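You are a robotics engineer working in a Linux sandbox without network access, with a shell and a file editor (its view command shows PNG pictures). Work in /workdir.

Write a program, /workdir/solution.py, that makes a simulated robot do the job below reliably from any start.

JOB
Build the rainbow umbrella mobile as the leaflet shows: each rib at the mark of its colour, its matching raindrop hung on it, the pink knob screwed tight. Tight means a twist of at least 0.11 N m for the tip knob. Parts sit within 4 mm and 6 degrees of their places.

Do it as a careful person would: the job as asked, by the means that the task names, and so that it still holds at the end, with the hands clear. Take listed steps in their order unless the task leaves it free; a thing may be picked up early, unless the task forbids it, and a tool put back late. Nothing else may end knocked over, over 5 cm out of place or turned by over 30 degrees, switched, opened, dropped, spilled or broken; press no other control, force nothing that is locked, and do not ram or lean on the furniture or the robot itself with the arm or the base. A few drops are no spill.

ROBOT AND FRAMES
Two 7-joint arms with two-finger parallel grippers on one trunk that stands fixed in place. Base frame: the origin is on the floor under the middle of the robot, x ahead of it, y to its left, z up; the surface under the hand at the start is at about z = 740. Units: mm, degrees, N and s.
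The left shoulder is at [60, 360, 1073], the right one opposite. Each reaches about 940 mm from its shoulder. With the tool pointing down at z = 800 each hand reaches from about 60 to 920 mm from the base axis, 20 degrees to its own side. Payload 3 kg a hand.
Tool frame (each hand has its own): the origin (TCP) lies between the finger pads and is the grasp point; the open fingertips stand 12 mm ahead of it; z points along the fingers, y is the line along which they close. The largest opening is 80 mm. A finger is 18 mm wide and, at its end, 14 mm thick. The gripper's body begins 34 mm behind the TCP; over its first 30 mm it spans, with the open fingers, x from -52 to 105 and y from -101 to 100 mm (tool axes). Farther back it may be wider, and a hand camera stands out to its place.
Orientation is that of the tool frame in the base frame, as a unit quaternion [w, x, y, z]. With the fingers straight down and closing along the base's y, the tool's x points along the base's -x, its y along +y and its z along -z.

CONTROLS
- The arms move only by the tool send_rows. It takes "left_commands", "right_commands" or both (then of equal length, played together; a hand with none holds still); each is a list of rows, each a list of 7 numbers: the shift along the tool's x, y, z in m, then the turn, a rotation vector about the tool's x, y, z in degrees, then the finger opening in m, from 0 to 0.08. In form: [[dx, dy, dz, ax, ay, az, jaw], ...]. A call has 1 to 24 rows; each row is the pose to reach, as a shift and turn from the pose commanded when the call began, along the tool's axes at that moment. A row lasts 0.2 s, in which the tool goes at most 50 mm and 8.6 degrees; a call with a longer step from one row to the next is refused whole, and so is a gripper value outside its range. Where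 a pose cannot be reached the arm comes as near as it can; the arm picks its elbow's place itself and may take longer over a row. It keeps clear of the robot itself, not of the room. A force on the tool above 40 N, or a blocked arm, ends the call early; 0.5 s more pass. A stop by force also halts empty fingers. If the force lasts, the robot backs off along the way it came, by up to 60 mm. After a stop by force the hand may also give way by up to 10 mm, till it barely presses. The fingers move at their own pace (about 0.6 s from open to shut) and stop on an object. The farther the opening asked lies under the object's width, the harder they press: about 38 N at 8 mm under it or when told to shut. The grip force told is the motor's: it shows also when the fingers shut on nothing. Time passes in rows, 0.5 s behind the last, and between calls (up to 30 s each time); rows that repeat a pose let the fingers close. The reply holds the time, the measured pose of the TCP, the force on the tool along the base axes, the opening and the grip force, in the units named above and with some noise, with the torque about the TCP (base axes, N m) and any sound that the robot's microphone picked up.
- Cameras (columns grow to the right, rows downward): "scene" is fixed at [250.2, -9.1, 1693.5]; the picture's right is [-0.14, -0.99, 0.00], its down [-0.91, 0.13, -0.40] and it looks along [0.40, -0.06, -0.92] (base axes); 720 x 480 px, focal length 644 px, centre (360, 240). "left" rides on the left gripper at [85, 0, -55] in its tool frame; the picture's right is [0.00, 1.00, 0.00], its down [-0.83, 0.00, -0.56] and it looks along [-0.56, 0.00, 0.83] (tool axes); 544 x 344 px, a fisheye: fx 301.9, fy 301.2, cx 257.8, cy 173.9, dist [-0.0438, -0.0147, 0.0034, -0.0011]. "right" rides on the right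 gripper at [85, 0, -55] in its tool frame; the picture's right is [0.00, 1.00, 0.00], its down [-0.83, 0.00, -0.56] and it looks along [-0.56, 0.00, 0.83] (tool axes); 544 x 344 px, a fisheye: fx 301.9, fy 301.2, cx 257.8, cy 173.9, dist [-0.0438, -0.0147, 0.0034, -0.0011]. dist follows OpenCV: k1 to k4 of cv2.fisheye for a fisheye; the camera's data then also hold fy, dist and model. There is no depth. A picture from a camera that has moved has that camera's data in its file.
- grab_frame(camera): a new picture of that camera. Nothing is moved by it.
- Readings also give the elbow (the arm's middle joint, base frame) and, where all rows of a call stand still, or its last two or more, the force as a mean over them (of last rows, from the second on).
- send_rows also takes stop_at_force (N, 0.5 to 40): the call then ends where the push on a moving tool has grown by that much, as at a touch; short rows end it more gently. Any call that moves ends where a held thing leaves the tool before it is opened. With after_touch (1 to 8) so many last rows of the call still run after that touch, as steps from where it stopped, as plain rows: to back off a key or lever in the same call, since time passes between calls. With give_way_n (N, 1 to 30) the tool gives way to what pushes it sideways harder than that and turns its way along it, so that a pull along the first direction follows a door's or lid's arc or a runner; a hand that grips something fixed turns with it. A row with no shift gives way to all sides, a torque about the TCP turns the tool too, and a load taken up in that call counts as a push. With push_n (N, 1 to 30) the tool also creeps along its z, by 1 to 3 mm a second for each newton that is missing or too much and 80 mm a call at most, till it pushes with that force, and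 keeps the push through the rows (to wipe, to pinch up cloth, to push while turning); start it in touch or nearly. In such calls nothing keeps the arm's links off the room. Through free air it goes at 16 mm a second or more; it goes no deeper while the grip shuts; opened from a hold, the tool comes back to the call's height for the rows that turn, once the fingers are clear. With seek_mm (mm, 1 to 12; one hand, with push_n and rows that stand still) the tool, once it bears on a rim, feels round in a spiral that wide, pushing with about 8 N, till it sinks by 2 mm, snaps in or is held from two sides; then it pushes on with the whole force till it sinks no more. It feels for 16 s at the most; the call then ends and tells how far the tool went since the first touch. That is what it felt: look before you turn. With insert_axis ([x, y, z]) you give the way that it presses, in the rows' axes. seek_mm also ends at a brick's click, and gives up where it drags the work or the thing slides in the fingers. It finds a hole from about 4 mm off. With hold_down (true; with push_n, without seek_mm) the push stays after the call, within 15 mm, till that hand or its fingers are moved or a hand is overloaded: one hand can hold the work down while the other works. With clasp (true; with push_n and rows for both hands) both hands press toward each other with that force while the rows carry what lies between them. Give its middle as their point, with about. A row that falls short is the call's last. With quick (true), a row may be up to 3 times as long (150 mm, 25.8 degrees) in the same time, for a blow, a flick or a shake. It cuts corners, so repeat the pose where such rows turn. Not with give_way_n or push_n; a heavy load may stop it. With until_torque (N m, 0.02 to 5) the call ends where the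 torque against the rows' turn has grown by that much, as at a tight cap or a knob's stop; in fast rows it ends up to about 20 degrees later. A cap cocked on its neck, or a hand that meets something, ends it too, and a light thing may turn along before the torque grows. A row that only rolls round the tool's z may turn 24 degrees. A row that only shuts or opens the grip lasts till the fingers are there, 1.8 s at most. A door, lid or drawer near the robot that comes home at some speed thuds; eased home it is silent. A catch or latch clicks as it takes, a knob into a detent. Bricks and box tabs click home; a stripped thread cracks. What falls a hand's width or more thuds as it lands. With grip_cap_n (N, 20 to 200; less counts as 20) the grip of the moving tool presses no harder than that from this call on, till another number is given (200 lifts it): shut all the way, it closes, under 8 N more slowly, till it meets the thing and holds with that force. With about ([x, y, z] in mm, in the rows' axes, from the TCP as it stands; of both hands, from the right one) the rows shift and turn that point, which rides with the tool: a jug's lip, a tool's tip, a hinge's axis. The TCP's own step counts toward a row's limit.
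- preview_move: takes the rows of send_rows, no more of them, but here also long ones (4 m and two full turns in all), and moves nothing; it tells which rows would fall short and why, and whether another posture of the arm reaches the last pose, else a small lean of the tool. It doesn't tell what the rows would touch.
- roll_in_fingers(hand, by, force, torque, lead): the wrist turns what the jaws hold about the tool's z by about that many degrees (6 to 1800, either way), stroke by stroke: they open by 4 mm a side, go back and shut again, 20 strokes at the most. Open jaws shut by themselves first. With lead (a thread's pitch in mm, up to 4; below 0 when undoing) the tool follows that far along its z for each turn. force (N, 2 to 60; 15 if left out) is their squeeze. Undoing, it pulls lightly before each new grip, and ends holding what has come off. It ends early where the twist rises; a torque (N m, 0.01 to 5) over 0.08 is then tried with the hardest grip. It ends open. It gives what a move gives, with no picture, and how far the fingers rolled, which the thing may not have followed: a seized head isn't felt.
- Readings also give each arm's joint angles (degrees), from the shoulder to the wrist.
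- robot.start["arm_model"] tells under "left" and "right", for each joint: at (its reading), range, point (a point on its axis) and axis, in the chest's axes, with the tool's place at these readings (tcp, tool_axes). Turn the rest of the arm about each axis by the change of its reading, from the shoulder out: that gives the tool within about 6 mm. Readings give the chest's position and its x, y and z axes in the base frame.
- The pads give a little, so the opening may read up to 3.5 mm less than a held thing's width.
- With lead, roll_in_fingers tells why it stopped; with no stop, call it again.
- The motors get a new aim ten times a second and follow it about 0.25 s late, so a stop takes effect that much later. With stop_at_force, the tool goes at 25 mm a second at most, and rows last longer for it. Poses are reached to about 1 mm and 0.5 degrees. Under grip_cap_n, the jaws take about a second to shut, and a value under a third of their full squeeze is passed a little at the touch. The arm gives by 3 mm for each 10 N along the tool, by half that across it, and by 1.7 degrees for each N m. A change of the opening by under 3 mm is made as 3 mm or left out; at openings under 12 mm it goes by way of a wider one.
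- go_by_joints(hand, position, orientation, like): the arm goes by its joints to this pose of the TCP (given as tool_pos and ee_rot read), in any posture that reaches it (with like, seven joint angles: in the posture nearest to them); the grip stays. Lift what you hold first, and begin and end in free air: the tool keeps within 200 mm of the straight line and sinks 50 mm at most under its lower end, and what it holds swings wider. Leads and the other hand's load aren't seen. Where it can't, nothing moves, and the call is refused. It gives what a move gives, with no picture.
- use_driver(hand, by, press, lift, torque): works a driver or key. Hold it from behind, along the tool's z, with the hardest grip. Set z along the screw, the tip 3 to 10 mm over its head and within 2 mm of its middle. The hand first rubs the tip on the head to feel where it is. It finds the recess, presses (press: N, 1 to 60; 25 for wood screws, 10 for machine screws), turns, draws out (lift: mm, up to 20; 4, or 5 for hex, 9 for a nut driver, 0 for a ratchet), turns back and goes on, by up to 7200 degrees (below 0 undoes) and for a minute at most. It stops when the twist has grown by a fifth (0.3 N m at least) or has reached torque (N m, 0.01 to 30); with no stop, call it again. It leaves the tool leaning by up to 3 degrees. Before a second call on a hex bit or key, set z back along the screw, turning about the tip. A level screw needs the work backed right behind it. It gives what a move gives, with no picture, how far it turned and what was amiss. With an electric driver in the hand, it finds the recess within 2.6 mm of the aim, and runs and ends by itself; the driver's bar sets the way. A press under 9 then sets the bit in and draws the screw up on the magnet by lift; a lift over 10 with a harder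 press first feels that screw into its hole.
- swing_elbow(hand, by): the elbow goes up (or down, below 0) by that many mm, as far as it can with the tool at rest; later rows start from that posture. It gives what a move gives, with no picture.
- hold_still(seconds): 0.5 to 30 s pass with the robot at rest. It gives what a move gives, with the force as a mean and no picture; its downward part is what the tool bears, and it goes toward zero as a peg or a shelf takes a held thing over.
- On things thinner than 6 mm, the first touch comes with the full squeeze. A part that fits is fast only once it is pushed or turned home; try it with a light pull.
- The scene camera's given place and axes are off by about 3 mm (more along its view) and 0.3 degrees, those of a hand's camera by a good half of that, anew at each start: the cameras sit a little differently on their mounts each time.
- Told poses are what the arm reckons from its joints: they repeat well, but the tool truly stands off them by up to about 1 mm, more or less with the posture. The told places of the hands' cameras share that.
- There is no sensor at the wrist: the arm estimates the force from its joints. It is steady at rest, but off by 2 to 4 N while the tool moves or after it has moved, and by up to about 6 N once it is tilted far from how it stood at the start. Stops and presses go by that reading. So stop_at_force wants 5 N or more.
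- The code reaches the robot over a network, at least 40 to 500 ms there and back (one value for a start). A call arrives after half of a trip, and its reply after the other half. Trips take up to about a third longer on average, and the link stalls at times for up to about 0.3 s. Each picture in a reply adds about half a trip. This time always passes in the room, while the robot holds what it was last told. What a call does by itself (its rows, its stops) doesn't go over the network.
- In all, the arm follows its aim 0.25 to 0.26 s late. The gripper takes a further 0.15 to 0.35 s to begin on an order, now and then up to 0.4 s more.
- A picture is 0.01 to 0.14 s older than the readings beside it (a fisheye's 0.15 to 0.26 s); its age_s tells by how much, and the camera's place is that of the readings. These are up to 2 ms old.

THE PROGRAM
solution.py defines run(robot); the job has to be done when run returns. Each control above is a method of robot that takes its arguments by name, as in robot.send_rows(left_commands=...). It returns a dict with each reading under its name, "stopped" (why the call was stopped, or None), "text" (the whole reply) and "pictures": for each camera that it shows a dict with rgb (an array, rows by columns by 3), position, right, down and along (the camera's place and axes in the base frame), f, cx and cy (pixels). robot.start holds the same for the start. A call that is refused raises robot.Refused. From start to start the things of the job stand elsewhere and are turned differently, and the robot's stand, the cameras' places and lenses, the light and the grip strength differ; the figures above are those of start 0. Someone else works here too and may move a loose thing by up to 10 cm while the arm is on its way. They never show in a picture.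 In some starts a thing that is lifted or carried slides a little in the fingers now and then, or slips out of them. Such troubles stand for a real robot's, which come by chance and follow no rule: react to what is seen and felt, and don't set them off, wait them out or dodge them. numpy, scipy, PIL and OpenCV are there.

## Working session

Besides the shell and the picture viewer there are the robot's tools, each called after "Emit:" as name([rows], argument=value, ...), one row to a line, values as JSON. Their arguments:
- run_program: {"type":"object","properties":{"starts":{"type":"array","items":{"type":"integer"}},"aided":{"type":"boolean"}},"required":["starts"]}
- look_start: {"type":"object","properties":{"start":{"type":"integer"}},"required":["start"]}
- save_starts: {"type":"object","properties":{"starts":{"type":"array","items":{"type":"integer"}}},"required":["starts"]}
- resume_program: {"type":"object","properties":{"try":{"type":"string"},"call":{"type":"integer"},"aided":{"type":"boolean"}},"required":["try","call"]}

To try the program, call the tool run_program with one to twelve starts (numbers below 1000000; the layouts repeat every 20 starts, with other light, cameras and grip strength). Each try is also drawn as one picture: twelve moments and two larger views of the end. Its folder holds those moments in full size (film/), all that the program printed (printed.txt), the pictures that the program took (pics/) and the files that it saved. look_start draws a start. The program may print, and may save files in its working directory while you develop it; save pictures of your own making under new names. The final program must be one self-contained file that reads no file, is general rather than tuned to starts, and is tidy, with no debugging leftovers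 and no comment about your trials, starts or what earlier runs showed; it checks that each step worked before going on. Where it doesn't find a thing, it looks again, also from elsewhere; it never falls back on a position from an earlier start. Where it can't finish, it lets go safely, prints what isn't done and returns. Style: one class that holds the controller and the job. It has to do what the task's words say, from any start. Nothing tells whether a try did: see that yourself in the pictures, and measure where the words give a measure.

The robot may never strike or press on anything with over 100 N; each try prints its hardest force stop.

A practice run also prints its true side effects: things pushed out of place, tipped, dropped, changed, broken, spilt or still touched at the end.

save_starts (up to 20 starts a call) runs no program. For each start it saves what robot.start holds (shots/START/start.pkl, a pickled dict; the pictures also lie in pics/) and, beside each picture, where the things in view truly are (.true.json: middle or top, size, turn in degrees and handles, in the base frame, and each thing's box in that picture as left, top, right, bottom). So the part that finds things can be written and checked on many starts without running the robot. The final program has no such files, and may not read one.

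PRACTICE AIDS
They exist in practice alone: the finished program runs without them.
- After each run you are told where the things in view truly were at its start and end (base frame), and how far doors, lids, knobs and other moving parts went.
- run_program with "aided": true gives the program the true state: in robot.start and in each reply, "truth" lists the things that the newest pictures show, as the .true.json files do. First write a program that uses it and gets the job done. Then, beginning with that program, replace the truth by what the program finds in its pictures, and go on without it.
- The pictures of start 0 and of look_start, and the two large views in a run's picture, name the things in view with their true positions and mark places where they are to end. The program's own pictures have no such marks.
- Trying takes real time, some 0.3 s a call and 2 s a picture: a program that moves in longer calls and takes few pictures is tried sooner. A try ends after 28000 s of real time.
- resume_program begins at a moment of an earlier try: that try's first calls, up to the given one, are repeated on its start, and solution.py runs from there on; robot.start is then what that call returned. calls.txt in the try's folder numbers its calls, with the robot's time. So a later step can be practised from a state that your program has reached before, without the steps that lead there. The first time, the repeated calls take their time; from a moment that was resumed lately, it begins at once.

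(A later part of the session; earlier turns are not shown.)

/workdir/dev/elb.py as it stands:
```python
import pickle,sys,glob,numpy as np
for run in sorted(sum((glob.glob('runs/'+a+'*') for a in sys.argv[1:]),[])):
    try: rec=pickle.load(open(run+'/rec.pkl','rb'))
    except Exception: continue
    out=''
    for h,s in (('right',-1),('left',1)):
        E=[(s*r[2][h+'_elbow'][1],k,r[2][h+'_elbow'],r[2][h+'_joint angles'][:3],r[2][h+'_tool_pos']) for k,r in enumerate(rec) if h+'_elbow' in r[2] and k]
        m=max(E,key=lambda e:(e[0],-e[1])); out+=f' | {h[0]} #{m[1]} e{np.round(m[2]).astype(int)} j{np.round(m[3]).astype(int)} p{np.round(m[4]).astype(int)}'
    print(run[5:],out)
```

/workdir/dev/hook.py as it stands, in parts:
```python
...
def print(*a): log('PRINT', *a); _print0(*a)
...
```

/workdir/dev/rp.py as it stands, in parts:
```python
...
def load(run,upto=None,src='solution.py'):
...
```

Emit:
run_program(starts=[711,715,717,718,719,723,729,727,724,732])

```text
start 711: the program ran to its end; ended at 1026 s after 422 calls; force stops 0; side effects: none; picture: runs/059_start711/film.png
truly, at the start (base frame, mm): mobile stand middle [556.0, -75.0, 824.0], turned 172.0 degrees; umbrella rib middle [495.0, 183.0, 779.0], turned 90.0 degrees; raindrop pendant middle [600.0, -287.0, 784.0], turned -90.0 degrees; umbrella rib middle [600.0, 183.0, 779.0], turned 90.0 degrees; raindrop pendant middle [664.0, -287.0, 784.0], turned -90.0 degrees; umbrella rib middle [705.0, 183.0, 779.0], turned 90.0 degrees; raindrop pendant middle [504.0, -223.0, 784.0], turned -90.0 degrees; umbrella rib middle [565.0, 183.0, 779.0], turned 90.0 degrees; raindrop pendant middle [568.0, -223.0, 784.0], turned -90.0 degrees; umbrella rib middle [670.0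, 183.0, 779.0], turned 90.0 degrees; raindrop pendant middle [632.0, -223.0, 784.0], turned -90.0 degrees; umbrella rib middle [530.0, 183.0, 779.0], turned 90.0 degrees; raindrop pendant middle [696.0, -223.0, 784.0], turned -90.0 degrees; umbrella rib middle [635.0, 183.0, 779.0], turned 90.0 degrees; raindrop pendant middle [536.0, -287.0, 784.0], turned -90.0 degrees; crown ring middle [627.0, 65.0, 746.0], turned -19.0 degrees
truly, at the end (base frame, mm): mobile stand middle [556.0, -43.0, 824.0], turned -36.0 degrees; umbrella rib middle [567.0, 18.0, 850.0], turned 80.0 degrees; raindrop pendant middle [575.0, 59.0, 821.0], turned -10.0 degrees; umbrella rib middle [515.0, 4.0, 850.0], turned 131.0 degrees; raindrop pendant middle [489.0, 35.0, 821.0], turned -139.0 degrees; umbrella rib middle [494.0, -46.0, 850.0], turned -178.0 degrees; raindrop pendant middle [453.0, -48.0, 821.0], turned -87.0 degrees; umbrella rib middle [519.0, -93.0, 850.0], turned -126.0 degrees; raindrop pendant middle [494.0, -127.0, 821.0], turned -35.0 degrees; umbrella rib middle [572.0, -103.0, 850.0], turned -75.0 degrees; raindrop pendant middle [583.0, -143.0, 821.0], turned -167.0 degrees; umbrella rib middle [613.0, -68.0, 849.0], turned -23.0 degrees; raindrop pendant middle [651.0, -84.0, 821.0], turned -113.0 degrees; umbrella rib middle [610.0, -14.0, 849.0], turned 28.0 degrees; raindrop pendant middle [647.0, 6.0, 821.0], turned -61.0 degrees; crown ring middle [555.0, -43.0, 892.0], turned 158.0 degrees

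start 715: the program ran to its end; ended at 1103 s after 462 calls; force stops 0; side effects: none; picture: runs/059_start715/film.png
truly, at the start (base frame, mm): mobile stand middle [657.0, -74.0, 824.0], turned 6.0 degrees; umbrella rib middle [495.0, 183.0, 779.0], turned 90.0 degrees; raindrop pendant middle [600.0, -287.0, 784.0], turned -90.0 degrees; umbrella rib middle [600.0, 183.0, 779.0], turned 90.0 degrees; raindrop pendant middle [664.0, -287.0, 784.0], turned -90.0 degrees; umbrella rib middle [705.0, 183.0, 779.0], turned 90.0 degrees; raindrop pendant middle [504.0, -223.0, 784.0], turned -90.0 degrees; umbrella rib middle [565.0, 183.0, 779.0], turned 90.0 degrees; raindrop pendant middle [568.0, -223.0, 784.0], turned -90.0 degrees; umbrella rib middle [670.0, 183.0, 779.0], turned 90.0 degrees; raindrop pendant middle [632.0, -223.0, 784.0], turned -90.0 degrees; umbrella rib middle [530.0, 183.0, 779.0], turned 90.0 degrees; raindrop pendant middle [696.0, -223.0, 784.0], turned -90.0 degrees; umbrella rib middle [635.0, 183.0, 779.0], turned 90.0 degrees; raindrop pendant middle [536.0, -287.0, 784.0], turned -90.0 degrees; crown ring middle [538.0, -47.0, 746.0], turned -62.0 degrees
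truly, at the end (base frame, mm): mobile stand middle [550.0, -39.0, 824.0], turned -85.0 degrees; umbrella rib middle [603.0, -8.0, 850.0], turned 31.0 degrees; raindrop pendant middle [639.0, 13.0, 821.0], turned -57.0 degrees; umbrella rib middle [558.0, 22.0, 850.0], turned 82.0 degrees; raindrop pendant middle [564.0, 63.0, 821.0], turned -10.0 degrees; umbrella rib middle [508.0, 6.0, 850.0], turned 132.0 degrees; raindrop pendant middle [481.0, 37.0, 821.0], turned -136.0 degrees; umbrella rib middle [488.0, -45.0, 849.0], turned -175.0 degrees; raindrop pendant middle [447.0, -49.0, 821.0], turned -84.0 degrees; umbrella rib middle [516.0, -91.0, 850.0], turned -123.0 degrees; raindrop pendant middle [494.0, -124.0, 821.0], turned -32.0 degrees; umbrella rib middle [569.0, -99.0, 850.0], turned -72.0 degrees; raindrop pendant middle [582.0, -138.0, 821.0], turned -163.0 degrees; umbrella rib middle [608.0, -62.0, 850.0], turned -21.0 degrees; raindrop pendant middle [647.0, -77.0, 821.0], turned -111.0 degrees; crown ring middle [550.0, -40.0, 892.0], turned -166.0 degrees

start 717: the program ran to its end; ended at 1045 s after 436 calls; force stops 0; side effects: none; picture: runs/059_start717/film.png
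truly, at the start (base frame, mm): mobile stand middle [741.0, -150.0, 824.0], turned 129.0 degrees; umbrella rib middle [545.0, 83.0, 779.0], turned 90.0 degrees; raindrop pendant middle [650.0, -387.0, 784.0], turned -90.0 degrees; umbrella rib middle [650.0, 83.0, 779.0], turned 90.0 degrees; raindrop pendant middle [714.0, -387.0, 784.0], turned -90.0 degrees; umbrella rib middle [755.0, 83.0, 779.0], turned 90.0 degrees; raindrop pendant middle [554.0, -323.0, 784.0], turned -90.0 degrees; umbrella rib middle [615.0, 83.0, 779.0], turned 90.0 degrees; raindrop pendant middle [618.0, -323.0, 784.0], turned -90.0 degrees; umbrella rib middle [720.0, 83.0, 779.0], turned 90.0 degrees; raindrop pendant middle [682.0, -323.0, 784.0], turned -90.0 degrees; umbrella rib middle [580.0, 83.0, 779.0], turned 90.0 degrees; raindrop pendant middle [746.0, -323.0, 784.0], turned -90.0 degrees; umbrella rib middle [685.0, 83.0, 779.0], turned 90.0 degrees; raindrop pendant middle [586.0, -387.0, 784.0], turned -90.0 degrees; crown ring middle [567.0, -41.0, 746.0], turned 124.0 degrees
truly, at the end (base frame, mm): mobile stand middle [589.0, -132.0, 824.0], turned -47.0 degrees; umbrella rib middle [611.0, -74.0, 850.0], turned 69.0 degrees; raindrop pendant middle [626.0, -35.0, 821.0], turned -22.0 degrees; umbrella rib middle [558.0, -79.0, 849.0], turned 120.0 degrees; raindrop pendant middle [536.0, -43.0, 821.0], turned -150.0 degrees; umbrella rib middle [528.0, -124.0, 850.0], turned 172.0 degrees; raindrop pendant middle [486.0, -118.0, 821.0], turned -96.0 degrees; umbrella rib middle [544.0, -175.0, 850.0], turned -136.0 degrees; raindrop pendant middle [514.0, -204.0, 821.0], turned -46.0 degrees; umbrella rib middle [594.0, -194.0, 850.0], turned -86.0 degrees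; raindrop pendant middle [597.0, -236.0, 821.0], turned -172.0 degrees; umbrella rib middle [640.0, -167.0, 850.0], turned -34.0 degrees; raindrop pendant middle [675.0, -191.0, 821.0], turned -126.0 degrees; umbrella rib middle [649.0, -114.0, 849.0], turned 17.0 degrees; raindrop pendant middle [687.0, -102.0, 821.0], turned -73.0 degrees; crown ring middle [589.0, -133.0, 892.0], turned -23.0 degrees

start 718: the program ran to its end; ended at 1025 s after 487 calls; force stops 0; side effects: none; picture: runs/059_start718/film.png
truly, at the start (base frame, mm): mobile stand middle [598.0, -37.0, 824.0], turned 115.0 degrees; umbrella rib middle [495.0, 183.0, 779.0], turned 90.0 degrees; raindrop pendant middle [600.0, -287.0, 784.0], turned -90.0 degrees; umbrella rib middle [600.0, 183.0, 779.0], turned 90.0 degrees; raindrop pendant middle [664.0, -287.0, 784.0], turned -90.0 degrees; umbrella rib middle [705.0, 183.0, 779.0], turned 90.0 degrees; raindrop pendant middle [504.0, -223.0, 784.0], turned -90.0 degrees; umbrella rib middle [565.0, 183.0, 779.0], turned 90.0 degrees; raindrop pendant middle [568.0, -223.0, 784.0], turned -90.0 degrees; umbrella rib middle [670.0, 183.0, 779.0], turned 90.0 degrees; raindrop pendant middle [632.0, -223.0, 784.0], turned -90.0 degrees; umbrella rib middle [530.0, 183.0, 779.0], turned 90.0 degrees; raindrop pendant middle [696.0, -223.0, 784.0], turned -90.0 degrees; umbrella rib middle [635.0, 183.0, 779.0], turned 90.0 degrees; raindrop pendant middle [536.0, -287.0, 784.0], turned -90.0 degrees; crown ring middle [445.0, -251.0, 746.0], turned -168.0 degrees
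truly, at the end (base frame, mm): mobile stand middle [550.0, -36.0, 824.0], turned 37.0 degrees; umbrella rib middle [495.0, -7.0, 850.0], turned 152.0 degrees; raindrop pendant middle [458.0, 12.0, 821.0], turned -118.0 degrees; umbrella rib middle [493.0, -61.0, 850.0], turned -156.0 degrees; raindrop pendant middle [455.0, -78.0, 821.0], turned -66.0 degrees; umbrella rib middle [534.0, -96.0, 850.0], turned -105.0 degrees; raindrop pendant middle [524.0, -137.0, 821.0], turned 165.0 degrees; umbrella rib middle [587.0, -86.0, 850.0], turned -53.0 degrees; raindrop pendant middle [612.0, -120.0, 821.0], turned -143.0 degrees; umbrella rib middle [612.0, -38.0, 850.0], turned -2.0 degrees; raindrop pendant middle [653.0, -40.0, 821.0], turned -90.0 degrees; umbrella rib middle [590.0, 12.0, 850.0], turned 50.0 degrees; raindrop pendant middle [617.0, 44.0, 821.0], turned -42.0 degrees; umbrella rib middle [538.0, 25.0, 850.0], turned 100.0 degrees; raindrop pendant middle [531.0, 66.0, 821.0], turned -169.0 degrees; crown ring middle [550.0, -36.0, 892.0], turned -158.0 degrees
blue raindrop: the blue raindrop does not hang on its rib
blue raindrop: the blue raindrop hangs askew

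start 719: the program ran to its end; ended at 1035 s after 465 calls; force stops 0; side effects: none; picture: runs/059_start719/film.png
truly, at the start (base frame, mm): mobile stand middle [648.0, -16.0, 824.0], turned 94.0 degrees; umbrella rib middle [495.0, 183.0, 779.0], turned 90.0 degrees; raindrop pendant middle [600.0, -287.0, 784.0], turned -90.0 degrees; umbrella rib middle [600.0, 183.0, 779.0], turned 90.0 degrees; raindrop pendant middle [664.0, -287.0, 784.0], turned -90.0 degrees; umbrella rib middle [705.0, 183.0, 779.0], turned 90.0 degrees; raindrop pendant middle [504.0, -223.0, 784.0], turned -90.0 degrees; umbrella rib middle [565.0, 183.0, 779.0], turned 90.0 degrees; raindrop pendant middle [568.0, -223.0, 784.0], turned -90.0 degrees; umbrella rib middle [670.0, 183.0, 779.0], turned 90.0 degrees; raindrop pendant middle [632.0, -223.0, 784.0], turned -90.0 degrees; umbrella rib middle [530.0, 183.0, 779.0], turned 90.0 degrees; raindrop pendant middle [696.0, -223.0, 784.0], turned -90.0 degrees; umbrella rib middle [635.0, 183.0, 779.0], turned 90.0 degrees; raindrop pendant middle [536.0, -287.0, 784.0], turned -90.0 degrees; crown ring middle [433.0, -221.0, 746.0], turned 72.0 degrees
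truly, at the end (base frame, mm): mobile stand middle [547.0, -49.0, 824.0], turned -58.0 degrees; umbrella rib middle [581.0, 3.0, 850.0], turned 58.0 degrees; raindrop pendant middle [602.0, 37.0, 821.0], turned -30.0 degrees; umbrella rib middle [527.0, 9.0, 849.0], turned 109.0 degrees; raindrop pendant middle [514.0, 48.0, 821.0], turned -158.0 degrees; umbrella rib middle [489.0, -27.0, 850.0], turned 159.0 degrees; raindrop pendant middle [451.0, -13.0, 821.0], turned -110.0 degrees; umbrella rib middle [494.0, -82.0, 850.0], turned -149.0 degrees; raindrop pendant middle [458.0, -103.0, 821.0], turned -58.0 degrees; umbrella rib middle [539.0, -111.0, 850.0], turned -98.0 degrees; raindrop pendant middle [534.0, -152.0, 821.0], turned 174.0 degrees; umbrella rib middle [590.0, -94.0, 850.0], turned -46.0 degrees; raindrop pendant middle [619.0, -124.0, 821.0], turned -134.0 degrees; umbrella rib middle [609.0, -42.0, 849.0], turned 7.0 degrees; raindrop pendant middle [650.0, -38.0, 821.0], turned -82.0 degrees; crown ring middle [547.0, -49.0, 892.0], turned 23.0 degrees
purple raindrop: the purple raindrop hangs askew

start 723: the program ran to its end; ended at 942 s after 453 calls; force stops 0; side effects: none; picture: runs/059_start723/film.png
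truly, at the start (base frame, mm): mobile stand middle [729.0, -33.0, 824.0], turned 63.0 degrees; umbrella rib middle [545.0, 183.0, 779.0], turned 90.0 degrees; raindrop pendant middle [650.0, -287.0, 784.0], turned -90.0 degrees; umbrella rib middle [650.0, 183.0, 779.0], turned 90.0 degrees; raindrop pendant middle [714.0, -287.0, 784.0], turned -90.0 degrees; umbrella rib middle [755.0, 183.0, 779.0], turned 90.0 degrees; raindrop pendant middle [554.0, -223.0, 784.0], turned -90.0 degrees; umbrella rib middle [615.0, 183.0, 779.0], turned 90.0 degrees; raindrop pendant middle [618.0, -223.0, 784.0], turned -90.0 degrees; umbrella rib middle [720.0, 183.0, 779.0], turned 90.0 degrees; raindrop pendant middle [682.0, -223.0, 784.0], turned -90.0 degrees; umbrella rib middle [580.0, 183.0, 779.0], turned 90.0 degrees; raindrop pendant middle [746.0, -223.0, 784.0], turned -90.0 degrees; umbrella rib middle [685.0, 183.0, 779.0], turned 90.0 degrees; raindrop pendant middle [586.0, -287.0, 784.0], turned -90.0 degrees; crown ring middle [520.0, 54.0, 746.0], turned -22.0 degrees
truly, at the end (base frame, mm): mobile stand middle [563.0, -43.0, 824.0], turned -20.0 degrees; umbrella rib middle [558.0, 18.0, 850.0], turned 95.0 degrees; raindrop pendant middle [554.0, 58.0, 821.0], turned -175.0 degrees; umbrella rib middle [511.0, -9.0, 850.0], turned 147.0 degrees; raindrop pendant middle [477.0, 13.0, 821.0], turned -122.0 degrees; umbrella rib middle [504.0, -63.0, 850.0], turned -162.0 degrees; raindrop pendant middle [466.0, -75.0, 821.0], turned -73.0 degrees; umbrella rib middle [542.0, -102.0, 850.0], turned -110.0 degrees; raindrop pendant middle [527.0, -141.0, 821.0], turned -20.0 degrees; umbrella rib middle [596.0, -97.0, 850.0], turned -59.0 degrees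; raindrop pendant middle [617.0, -132.0, 821.0], turned -149.0 degrees; umbrella rib middle [625.0, -51.0, 849.0], turned -7.0 degrees; raindrop pendant middle [666.0, -57.0, 821.0], turned -98.0 degrees; umbrella rib middle [608.0, 0.0, 849.0], turned 44.0 degrees; raindrop pendant middle [637.0, 27.0, 821.0], turned -49.0 degrees; crown ring middle [564.0, -44.0, 892.0], turned -89.0 degrees

start 729: the program ran to its end; ended at 921 s after 418 calls; force stops 0; side effects: none; picture: runs/059_start729/film.png
truly, at the start (base frame, mm): mobile stand middle [647.0, -72.0, 824.0], turned 136.0 degrees; umbrella rib middle [545.0, 183.0, 779.0], turned 90.0 degrees; raindrop pendant middle [650.0, -287.0, 784.0], turned -90.0 degrees; umbrella rib middle [650.0, 183.0, 779.0], turned 90.0 degrees; raindrop pendant middle [714.0, -287.0, 784.0], turned -90.0 degrees; umbrella rib middle [755.0, 183.0, 779.0], turned 90.0 degrees; raindrop pendant middle [554.0, -223.0, 784.0], turned -90.0 degrees; umbrella rib middle [615.0, 183.0, 779.0], turned 90.0 degrees; raindrop pendant middle [618.0, -223.0, 784.0], turned -90.0 degrees; umbrella rib middle [720.0, 183.0, 779.0], turned 90.0 degrees; raindrop pendant middle [682.0, -223.0, 784.0], turned -90.0 degrees; umbrella rib middle [580.0, 183.0, 779.0], turned 90.0 degrees; raindrop pendant middle [746.0, -223.0, 784.0], turned -90.0 degrees; umbrella rib middle [685.0, 183.0, 779.0], turned 90.0 degrees; raindrop pendant middle [586.0, -287.0, 784.0], turned -90.0 degrees; crown ring middle [797.0, 50.0, 746.0], turned -55.0 degrees
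truly, at the end (base frame, mm): mobile stand middle [557.0, -41.0, 824.0], turned 41.0 degrees; umbrella rib middle [500.0, -16.0, 850.0], turned 156.0 degrees; raindrop pendant middle [462.0, 1.0, 821.0], turned -114.0 degrees; umbrella rib middle [502.0, -70.0, 850.0], turned -152.0 degrees; raindrop pendant middle [466.0, -89.0, 821.0], turned -61.0 degrees; umbrella rib middle [546.0, -102.0, 850.0], turned -100.0 degrees; raindrop pendant middle [538.0, -143.0, 821.0], turned -11.0 degrees; umbrella rib middle [597.0, -88.0, 849.0], turned -49.0 degrees; raindrop pendant middle [624.0, -119.0, 821.0], turned -139.0 degrees; umbrella rib middle [619.0, -39.0, 850.0], turned 2.0 degrees; raindrop pendant middle [660.0, -38.0, 821.0], turned -88.0 degrees; umbrella rib middle [594.0, 9.0, 850.0], turned 54.0 degrees; raindrop pendant middle [617.0, 41.0, 821.0], turned -39.0 degrees; umbrella rib middle [540.0, 19.0, 850.0], turned 105.0 degrees; raindrop pendant middle [530.0, 60.0, 821.0], turned -165.0 degrees; crown ring middle [557.0, -42.0, 892.0], turned 133.0 degrees

start 727: the program ran to its end; ended at 1358 s after 659 calls; force stops 0; side effects: none; picture: runs/059_start727/film.png
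truly, at the start (base frame, mm): mobile stand middle [665.0, -96.0, 824.0], turned 156.0 degrees; umbrella rib middle [595.0, 133.0, 779.0], turned 90.0 degrees; raindrop pendant middle [700.0, -337.0, 784.0], turned -90.0 degrees; umbrella rib middle [700.0, 133.0, 779.0], turned 90.0 degrees; raindrop pendant middle [764.0, -337.0, 784.0], turned -90.0 degrees; umbrella rib middle [805.0, 133.0, 779.0], turned 90.0 degrees; raindrop pendant middle [604.0, -273.0, 784.0], turned -90.0 degrees; umbrella rib middle [665.0, 133.0, 779.0], turned 90.0 degrees; raindrop pendant middle [668.0, -273.0, 784.0], turned -90.0 degrees; umbrella rib middle [770.0, 133.0, 779.0], turned 90.0 degrees; raindrop pendant middle [732.0, -273.0, 784.0], turned -90.0 degrees; umbrella rib middle [630.0, 133.0, 779.0], turned 90.0 degrees; raindrop pendant middle [796.0, -273.0, 784.0], turned -90.0 degrees; umbrella rib middle [735.0, 133.0, 779.0], turned 90.0 degrees; raindrop pendant middle [636.0, -337.0, 784.0], turned -90.0 degrees; crown ring middle [538.0, -11.0, 746.0], turned 65.0 degrees
truly, at the end (base frame, mm): mobile stand middle [588.0, -87.0, 824.0], turned 32.0 degrees; umbrella rib middle [536.0, -54.0, 850.0], turned 147.0 degrees; raindrop pendant middle [501.0, -31.0, 821.0], turned -123.0 degrees; umbrella rib middle [529.0, -108.0, 850.0], turned -160.0 degrees; raindrop pendant middle [491.0, -122.0, 821.0], turned -70.0 degrees; umbrella rib middle [567.0, -146.0, 850.0], turned -110.0 degrees; raindrop pendant middle [553.0, -184.0, 821.0], turned -17.0 degrees; umbrella rib middle [621.0, -140.0, 850.0], turned -58.0 degrees; raindrop pendant middle [642.0, -176.0, 821.0], turned -150.0 degrees; umbrella rib middle [650.0, -95.0, 850.0], turned -7.0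 degrees; raindrop pendant middle [691.0, -100.0, 821.0], turned -99.0 degrees; umbrella rib middle [632.0, -44.0, 849.0], turned 44.0 degrees; raindrop pendant middle [662.0, -15.0, 821.0], turned -44.0 degrees; umbrella rib middle [581.0, -26.0, 849.0], turned 96.0 degrees; raindrop pendant middle [577.0, 16.0, 821.0], turned -174.0 degrees; crown ring middle [588.0, -88.0, 892.0], turned -60.0 degrees
orange raindrop: the orange raindrop has slipped out
orange raindrop: the orange rib is not to be seen in its slot
orange raindrop: the orange raindrop has slipped out
orange raindrop: the stand was in the way of the orange raindrop
blue raindrop: the blue raindrop has slipped out
blue raindrop: the blue raindrop had to be laid out

start 724: the program ran to its end; ended at 1257 s after 516 calls; force stops 0; side effects: none; picture: runs/059_start724/film.png
truly, at the start (base frame, mm): mobile stand middle [531.0, -134.0, 824.0], turned -175.0 degrees; umbrella rib middle [445.0, 133.0, 779.0], turned 90.0 degrees; raindrop pendant middle [550.0, -337.0, 784.0], turned -90.0 degrees; umbrella rib middle [550.0, 133.0, 779.0], turned 90.0 degrees; raindrop pendant middle [614.0, -337.0, 784.0], turned -90.0 degrees; umbrella rib middle [655.0, 133.0, 779.0], turned 90.0 degrees; raindrop pendant middle [454.0, -273.0, 784.0], turned -90.0 degrees; umbrella rib middle [515.0, 133.0, 779.0], turned 90.0 degrees; raindrop pendant middle [518.0, -273.0, 784.0], turned -90.0 degrees; umbrella rib middle [620.0, 133.0, 779.0], turned 90.0 degrees; raindrop pendant middle [582.0, -273.0, 784.0], turned -90.0 degrees; umbrella rib middle [480.0, 133.0, 779.0], turned 90.0 degrees; raindrop pendant middle [646.0, -273.0, 784.0], turned -90.0 degrees; umbrella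 rib middle [585.0, 133.0, 779.0], turned 90.0 degrees; raindrop pendant middle [486.0, -337.0, 784.0], turned -90.0 degrees; crown ring middle [412.0, 1.0, 746.0], turned -65.0 degrees
truly, at the end (base frame, mm): mobile stand middle [499.0, -97.0, 824.0], turned 87.0 degrees; umbrella rib middle [442.0, -121.0, 850.0], turned -157.0 degrees; raindrop pendant middle [405.0, -137.0, 821.0], turned -67.0 degrees; umbrella rib middle [482.0, -157.0, 850.0], turned -105.0 degrees; raindrop pendant middle [471.0, -196.0, 821.0], turned -20.0 degrees; umbrella rib middle [535.0, -148.0, 850.0], turned -55.0 degrees; raindrop pendant middle [559.0, -182.0, 821.0], turned -147.0 degrees; umbrella rib middle [561.0, -101.0, 850.0], turned -4.0 degrees; raindrop pendant middle [603.0, -105.0, 821.0], turned -94.0 degrees; umbrella rib middle [542.0, -52.0, 850.0], turned 48.0 degrees; raindrop pendant middle [569.0, -20.0, 821.0], turned -42.0 degrees; umbrella rib middle [490.0, -36.0, 850.0], turned 99.0 degrees; raindrop pendant middle [483.0, 5.0, 821.0], turned -167.0 degrees; umbrella rib middle [445.0, -67.0, 849.0], turned 151.0 degrees; raindrop pendant middle [409.0, -47.0, 821.0], turned -122.0 degrees; crown ring middle [500.0, -98.0, 892.0], turned -107.0 degrees
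red raindrop: the right hand did not get where it should
yellow raindrop: the yellow raindrop hangs askew
blue raindrop: the blue raindrop hangs askew

start 732: the program ran to its end; ended at 904 s after 431 calls; force stops 0; side effects: none; picture: runs/059_start732/film.png
truly, at the start (base frame, mm): mobile stand middle [712.0, -132.0, 824.0], turned 129.0 degrees; umbrella rib middle [545.0, 133.0, 779.0], turned 90.0 degrees; raindrop pendant middle [650.0, -337.0, 784.0], turned -90.0 degrees; umbrella rib middle [650.0, 133.0, 779.0], turned 90.0 degrees; raindrop pendant middle [714.0, -337.0, 784.0], turned -90.0 degrees; umbrella rib middle [755.0, 133.0, 779.0], turned 90.0 degrees; raindrop pendant middle [554.0, -273.0, 784.0], turned -90.0 degrees; umbrella rib middle [615.0, 133.0, 779.0], turned 90.0 degrees; raindrop pendant middle [618.0, -273.0, 784.0], turned -90.0 degrees; umbrella rib middle [720.0, 133.0, 779.0], turned 90.0 degrees; raindrop pendant middle [682.0, -273.0, 784.0], turned -90.0 degrees; umbrella rib middle [580.0, 133.0, 779.0], turned 90.0 degrees; raindrop pendant middle [746.0, -273.0, 784.0], turned -90.0 degrees; umbrella rib middle [685.0, 133.0, 779.0], turned 90.0 degrees; raindrop pendant middle [586.0, -337.0, 784.0], turned -90.0 degrees; crown ring middle [687.0, 16.0, 746.0], turned 177.0 degrees
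truly, at the end (base frame, mm): mobile stand middle [594.0, -85.0, 824.0], turned 22.0 degrees; umbrella rib middle [549.0, -43.0, 850.0], turned 137.0 degrees; raindrop pendant middle [518.0, -15.0, 821.0], turned -132.0 degrees; umbrella rib middle [533.0, -95.0, 850.0], turned -172.0 degrees; raindrop pendant middle [494.0, -101.0, 821.0], turned -82.0 degrees; umbrella rib middle [563.0, -139.0, 850.0], turned -119.0 degrees; raindrop pendant middle [543.0, -176.0, 821.0], turned -30.0 degrees; umbrella rib middle [617.0, -143.0, 849.0], turned -68.0 degrees; raindrop pendant middle [633.0, -182.0, 821.0], turned -157.0 degrees; umbrella rib middle [654.0, -104.0, 850.0], turned -17.0 degrees; raindrop pendant middle [694.0, -116.0, 821.0], turned -107.0 degrees; umbrella rib middle [646.0, -50.0, 850.0], turned 35.0 degrees; raindrop pendant middle [680.0, -26.0, 821.0], turned -55.0 degrees; umbrella rib middle [599.0, -23.0, 849.0], turned 86.0 degrees; raindrop pendant middle [602.0, 18.0, 821.0], turned 178.0 degrees; crown ring middle [594.0, -86.0, 892.0], turned 116.0 degrees
```

```bash
cd /workdir; grep -l "leant" runs/059*/log.txt; python3 dev/elb.py 059; n=$(grep -n "did not get where" runs/059_start724/log.txt | cut -d: -f1); dev/LL 059_start724 $((n-12)) $((n+8)) 230; for r in runs/059*; do echo -n "${r:14} "; grep "^ASKEW" $r/log.txt | tail -7 | awk '{printf "%s ", $4}'; echo; done; ls runs/059_start724
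```

```text
runs/059_start724/log.txt
059_start711  | r #75 e[   7 -393 1393] j[ 14 -25 -13] p[ 471 -357 1080] | l #213 e[-133  427 1328] j[ 16 -53  -9] p[ 340  340 1130]
059_start715  | r #92 e[   5 -393 1393] j[ 14 -25 -13] p[ 470 -357 1080] | l #218 e[-137  401 1331] j[ 10 -52  -4] p[ 340  340 1130]
059_start717  | r #22 e[ 295 -413 1294] j[-13  33   0] p[ 589 -479  757] | l #197 e[  34  404 1396] j[ 25 -21 -21] p[ 489  340 1060]
059_start718  | r #20 e[ 128 -368 1392] j[ 18  -3 -21] p[ 540 -381  962] | l #410 e[  38  422 1393] j[ 33 -22 -29] p[ 490  341 1060]
059_start719  | r #103 e[   4 -381 1394] j[  9 -25  -8] p[ 470 -358 1080] | l #322 e[-134  410 1331] j[ 12 -52  -6] p[ 341  341 1131]
059_start723  | r #53 e[   5 -397 1393] j[ 16 -25 -14] p[ 471 -358 1081] | l #327 e[-135  414 1330] j[ 13 -53  -7] p[ 340  340 1130]
059_start724  | r #308 e[  68 -493 1371] j[ 71 -34 -37] p[ 376 -150 1023] | l #320 e[-137  403 1329] j[ 10 -53  -5] p[ 339  340 1129]
059_start727  | r #306 e[ 334 -404 1246] j[-17  45  27] p[ 803 -341  965] | l #480 e[-134  424 1328] j[ 15 -53  -8] p[ 340  340 1130]
059_start729  | r #38 e[   5 -378 1395] j[  8 -24  -7] p[ 470 -356 1080] | l #205 e[-134  421 1329] j[ 14 -53  -8] p[ 340  340 1130]
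059_start732  | r #34 e[ 341 -403 1234] j[-10  46   4] p[ 711 -429  755] | l #200 e[  38  422 1393] j[ 33 -22 -29] p[ 490  341 1060]
#302 send r 13 f8 p [ 550.7 -338.6 822.1] F [0.7 3. 2.4] w 17.7 t 865.1 
#303 send r 2 p [ 550.7 -338.6 822.2] F [0.6 2.9 2.5] w 3.9 t 866.9 
#304 send r 4 p [ 551. -338.2 846.9] F [-0.5 0.8 1.4] w 3.9 t 868.5 
#305 send r 7 p [ 549.1 -339.1 1025. ] F [-0.6 0.4 0.3] w 3.9 t 870.7 
#306 send r 8 p [ 375.6 -149. 1024.5] F [-0.5 1.5 2.4] w 3.9 t 873.0 
#307 picture right
 far end [0.32 0. 0.18]
#308 send r 9 p [ 376.1 -150.3 1023.3] F [-0.4 0.2 1.4] w 3.9 t 876.5 STOP the arm was blocked (forearm on something outside); the com
 text: the right forearm leant on something, up to 38 N
PRINT red raindrop: the right hand did not get where it should
#309 go_b r 0 p [ 376.1 -150.7 1023.3] F [ 0. -0.2 0.2] w 3.9 t 878.1 
#310 send r 17 p [ 498.9 -207.5 1025. ] F [0.2 1.8 1.7] w 3.9 t 882.3 
#311 send r 3 p [ 499.3 -207.1 1020.4] F [0.7 0.6 2.4] w 3.9 t 883.6 
#312 send l 18 p [ 484.2 -43. 1095.1] F [-0.3 -0.4 -1.5] w 15.6 t 888.0 
#313 picture left
#314 send l 18 p [ 488.9 339.8 1058.5] F [ 1.1 -0.4 -0.1] w 15.6 t 892.8 
#315 send l 6 p [ 339. 339.8 1128.9] F [-0.1 0.1 -2.2] w 15.6 t 894.8 
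711 2.7 3.2 1.5 4.4 3.1 1.6 2.8 
715 2.7 2.6 2.0 2.2 3.0 2.3 1.7 
717 1.8 2.4 2.7 2.6 3.5 2.8 2.1 
718 2.5 2.3 2.7 1.9 2.6 2.0 2.1 
719 2.3 2.7 2.4 2.1 1.5 2.5 2.1 
723 2.6 3.1 2.7 2.9 1.9 2.2 4.1 
724 2.1 2.8 1.8 2.9 1.6 5.1 1.5 
727 2.4 2.7 2.3 4.2 3.3 2.3 2.5 
729 2.7 2.9 2.3 2.3 1.1 1.8 1.5 
732 2.4 2.5 2.5 2.1 2.3 2.0 3.6 
calls.txt
film
film.png
log.txt
pics
printed.txt
rec.pkl
solution.py
states.pkl
```

```bash
cd /workdir; cat > dev/jt.py <<'EOF'
import pickle, sys, numpy as np
from scipy.spatial.transform import Rotation as R
np.set_printoptions(suppress=True,precision=2,linewidth=200)
rec=pickle.load(open(f'runs/{sys.argv[1]}/rec.pkl','rb'))
for n in range(int(sys.argv[2]),int(sys.argv[3])+1):
    r=rec[n][2]
    for h in sys.argv[4:] or ('right',):
        if h+'_elbow' in r and (h+'_commands' in rec[n][1] or rec[n][1].get('hand')==h):
            w,x,y,z=r[h+'_ee_rot']; M=R.from_quat([x,y,z,w]).as_matrix()
            print(n,rec[n][0][:4],np.round(r[h+'_tool_pos']).astype(int),'elb',np.round(r[h+'_elbow']).astype(int),'q',np.round(r[h+'_joint angles']).astype(int),'yaw %.0f'%(np.degrees(np.arctan2(M[1,1],M[0,1]))-90),'z',M[:,2])
EOF
python3 dev/jt.py 059_start724 298 345; python3 - <<'EOF'
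import pickle,glob,numpy as np
rows=[]
for run in sorted(glob.glob('/workdir/runs/0[2-5]*')):
    try: rec=pickle.load(open(run+'/rec.pkl','rb'))
    except Exception: continue
    for k,r in enumerate(rec):
        if 'leant' in r[2].get('text','') and r[2].get('stopped'):
            h='right' if 'right fore' in r[2]['text'] or 'right upper' in r[2]['text'] or 'right elbow' in r[2]['text'] else 'left'
            print(run[14:],k,h,np.round(r[2][h+'_elbow']),np.round(r[2][h+'_joint angles'][:3]),np.round(r[2][h+'_tool_pos']),[l for l in r[2]['text'].split('\n') if 'leant' in l])
EOF
```

```text
299 send [ 550 -339  960] elb [ 139 -357 1390] q [ 14  -1 -12 137   0  43 -87] yaw 90 z [ 0.  0. -1.]
300 send [ 550 -339  872] elb [ 197 -338 1369] q [ 18  11 -15 139   5  31 -91] yaw 90 z [-0.  0. -1.]
302 send [ 551 -339  822] elb [ 234 -329 1348] q [ 16  18 -12 138   9  24 -94] yaw -270 z [-0.01 -0.   -1.  ]
303 send [ 551 -339  822] elb [ 234 -329 1348] q [ 16  18 -12 138   9  24 -94] yaw -270 z [-0.01 -0.   -1.  ]
304 send [ 551 -338  847] elb [ 216 -333 1359] q [ 16  14 -13 139   7  27 -93] yaw -270 z [-0.01 -0.   -1.  ]
305 send [ 549 -339 1025] elb [ 105 -367 1396] q [ 17  -7 -14 134  -2  53 -86] yaw -270 z [-0. -0. -1.]
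306 send [ 376 -149 1024] elb [  -2 -400 1391] q [ 34 -28   0 154   0  51 -78] yaw -248 z [ 0.04  0.01 -1.  ]
308 send [ 376 -150 1023] elb [  68 -493 1371] q [ 71 -34 -37 154 -26  55 -59] yaw -248 z [ 0.04  0.02 -1.  ]
309 go_b [ 376 -151 1023] elb [  21 -434 1389] q [ 48 -29 -14 154 -10  51 -71] yaw -248 z [ 0.04  0.02 -1.  ]
310 send [ 499 -208 1025] elb [  82 -360 1399] q [ 26 -11  -7 138  -2  53  20] yaw 0 z [ 0. -0. -1.]
311 send [ 499 -207 1020] elb [  84 -359 1399] q [ 26 -11  -7 138  -2  52  21] yaw -0 z [ 0.  0. -1.]
317 send [ 499 -207 1026] elb [  82 -360 1399] q [ 26 -11  -7 138  -2  53  21] yaw -0 z [ 0.  0. -1.]
318 send [ 376 -151 1027] elb [  21 -431 1389] q [ 47 -28 -14 154  -8  53 -72] yaw -248 z [ 0.02  0.01 -1.  ]
320 send [ 377 -151  862] elb [ 132 -332 1390] q [ 32  -1 -10 164 -59   0 -31] yaw -248 z [ 0.27  0.1  -0.96]
322 send [ 379 -148  863] elb [ 132 -331 1390] q [ 32  -1 -10 164 -54   0 -36] yaw -248 z [ 0.26  0.11 -0.96]
323 send [ 397 -141  866] elb [ 136 -324 1389] q [ 34   0  -9 162 -42   1 -45] yaw -248 z [ 0.26  0.11 -0.96]
325 send [ 398 -141  857] elb [ 165 -311 1378] q [  32    6  -10  149 -123   -1   34] yaw -248 z [ 0.38  0.16 -0.91]
326 send [ 398 -141  858] elb [ 165 -311 1378] q [  32    6   -9  149 -123   -1   34] yaw -248 z [ 0.39  0.16 -0.91]
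327 send [ 382 -147  893] elb [  96 -359 1398] q [ 50 -10 -19 164 -16  16 -66] yaw -249 z [ 0.15  0.06 -0.99]
329 send [ 381 -147  960] elb [  50 -416 1395] q [ 51 -23 -20 162 -18  31 -65] yaw -249 z [ 0.15  0.06 -0.99]
330 go_b [ 381 -147  960] elb [  38 -398 1397] q [ 42 -22  -9 162 -10  30 -70] yaw -249 z [ 0.15  0.06 -0.99]
331 send [ 615 -339  961] elb [ 191 -331 1371] q [ 29  10 -28 124   6  47 -92] yaw -270 z [ 0. -0. -1.]
332 go_b [ 615 -340  960] elb [ 191 -350 1372] q [  9   9  -6 124   1  46 -89] yaw -270 z [ 0. -0. -1.]
333 send [ 615 -338  872] elb [ 239 -343 1346] q [  8  19  -5 126   3  35 -90] yaw -270 z [ 0. -0. -1.]
335 send [ 615 -338  822] elb [ 268 -341 1324] q [  7  25  -4 126   4  29 -90] yaw 90 z [ 0. -0. -1.]
336 send [ 615 -338  822] elb [ 268 -341 1324] q [  7  25  -4 126   4  29 -90] yaw 90 z [-0.  0. -1.]
337 send [ 615 -339  847] elb [ 253 -343 1336] q [  7  22  -5 126   3  32 -90] yaw 90 z [ 0. -0. -1.]
338 send [ 614 -339 1026] elb [ 163 -354 1383] q [  7   4  -5 121   0  55 -88] yaw 90 z [ 0. -0. -1.]
339 send [ 462 -226 1025] elb [  39 -368 1399] q [  18  -18    0  146    1   52 -146] yaw -197 z [ 0.01  0.02 -1.  ]
341 send [ 482 -216 1025] elb [  56 -345 1399] q [  8 -15  11 142   4  52 -59] yaw 74 z [ 0.01  0.02 -1.  ]
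342 send [ 499 -207 1026] elb [  72 -333 1398] q [  0 -12  19 138   5  53  15] yaw 0 z [ 0.  0. -1.]
343 go_b [ 499 -208 1026] elb [  78 -351 1399] q [ 17 -11   2 138   1  52  18] yaw 0 z [ 0.  0. -1.]
344 send [ 499 -207 1020] elb [  81 -350 1399] q [ 17 -11   2 139   1  52  19] yaw -0 z [ 0.01  0.   -1.  ]
021_start0 442 right [   8. -423. 1389.] [ 26. -27. -24.] [ 469. -359. 1078.] ['the right forearm leant on something, up to 46 N']
021_start0 499 right [ 203. -436. 1357.] [-58.  24.  82.] [ 556.  -62. 1023.] ['the right forearm leant on something, up to 67 N']
021_start0 501 right [ 210. -435. 1353.] [-56.  25.  81.] [ 555.  -47. 1025.] ['the right forearm leant on something, up to 24 N']
021_start1 390 right [ 209. -449. 1350.] [121. -29. -89.] [ 548.  -42. 1037.] ['the right forearm leant on something, up to 25 N']
021_start1 391 right [ 207. -449. 1351.] [120. -29. -89.] [ 549.  -42. 1040.] ['the right forearm leant on something, up to 18 N']
021_start1 392 right [ 211. -450. 1348.] [121. -30. -90.] [ 547.  -37. 1040.] ['the right forearm leant on something, up to 65 N']
021_start1 393 right [ 210. -450. 1349.] [121. -29. -89.] [ 546.  -36. 1042.] ['the right forearm leant on something, up to 41 N']
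021_start1 394 right [ 208. -441. 1353.] [122. -28. -90.] [ 546.  -36. 1041.] ['the right forearm leant on something, up to 50 N']
024_start0 67 right [  22. -430. 1390.] [ 33. -26. -28.] [ 478. -337. 1073.] ['the right forearm leant on something, up to 28 N']
043_start609 918 right [  15. -430. 1389.] [ 31. -26. -27.] [ 474. -347. 1078.] ['the right forearm leant on something, up to 21 N']
052_start709 70 right [  80. -433. 1391.] [ 55. -19. -45.] [ 517. -218. 1071.] ['the right forearm leant on something, up to 27 N']
059_start724 308 right [  68. -493. 1371.] [ 71. -34. -37.] [ 376. -150. 1023.] ['the right forearm leant on something, up to 38 N']
```

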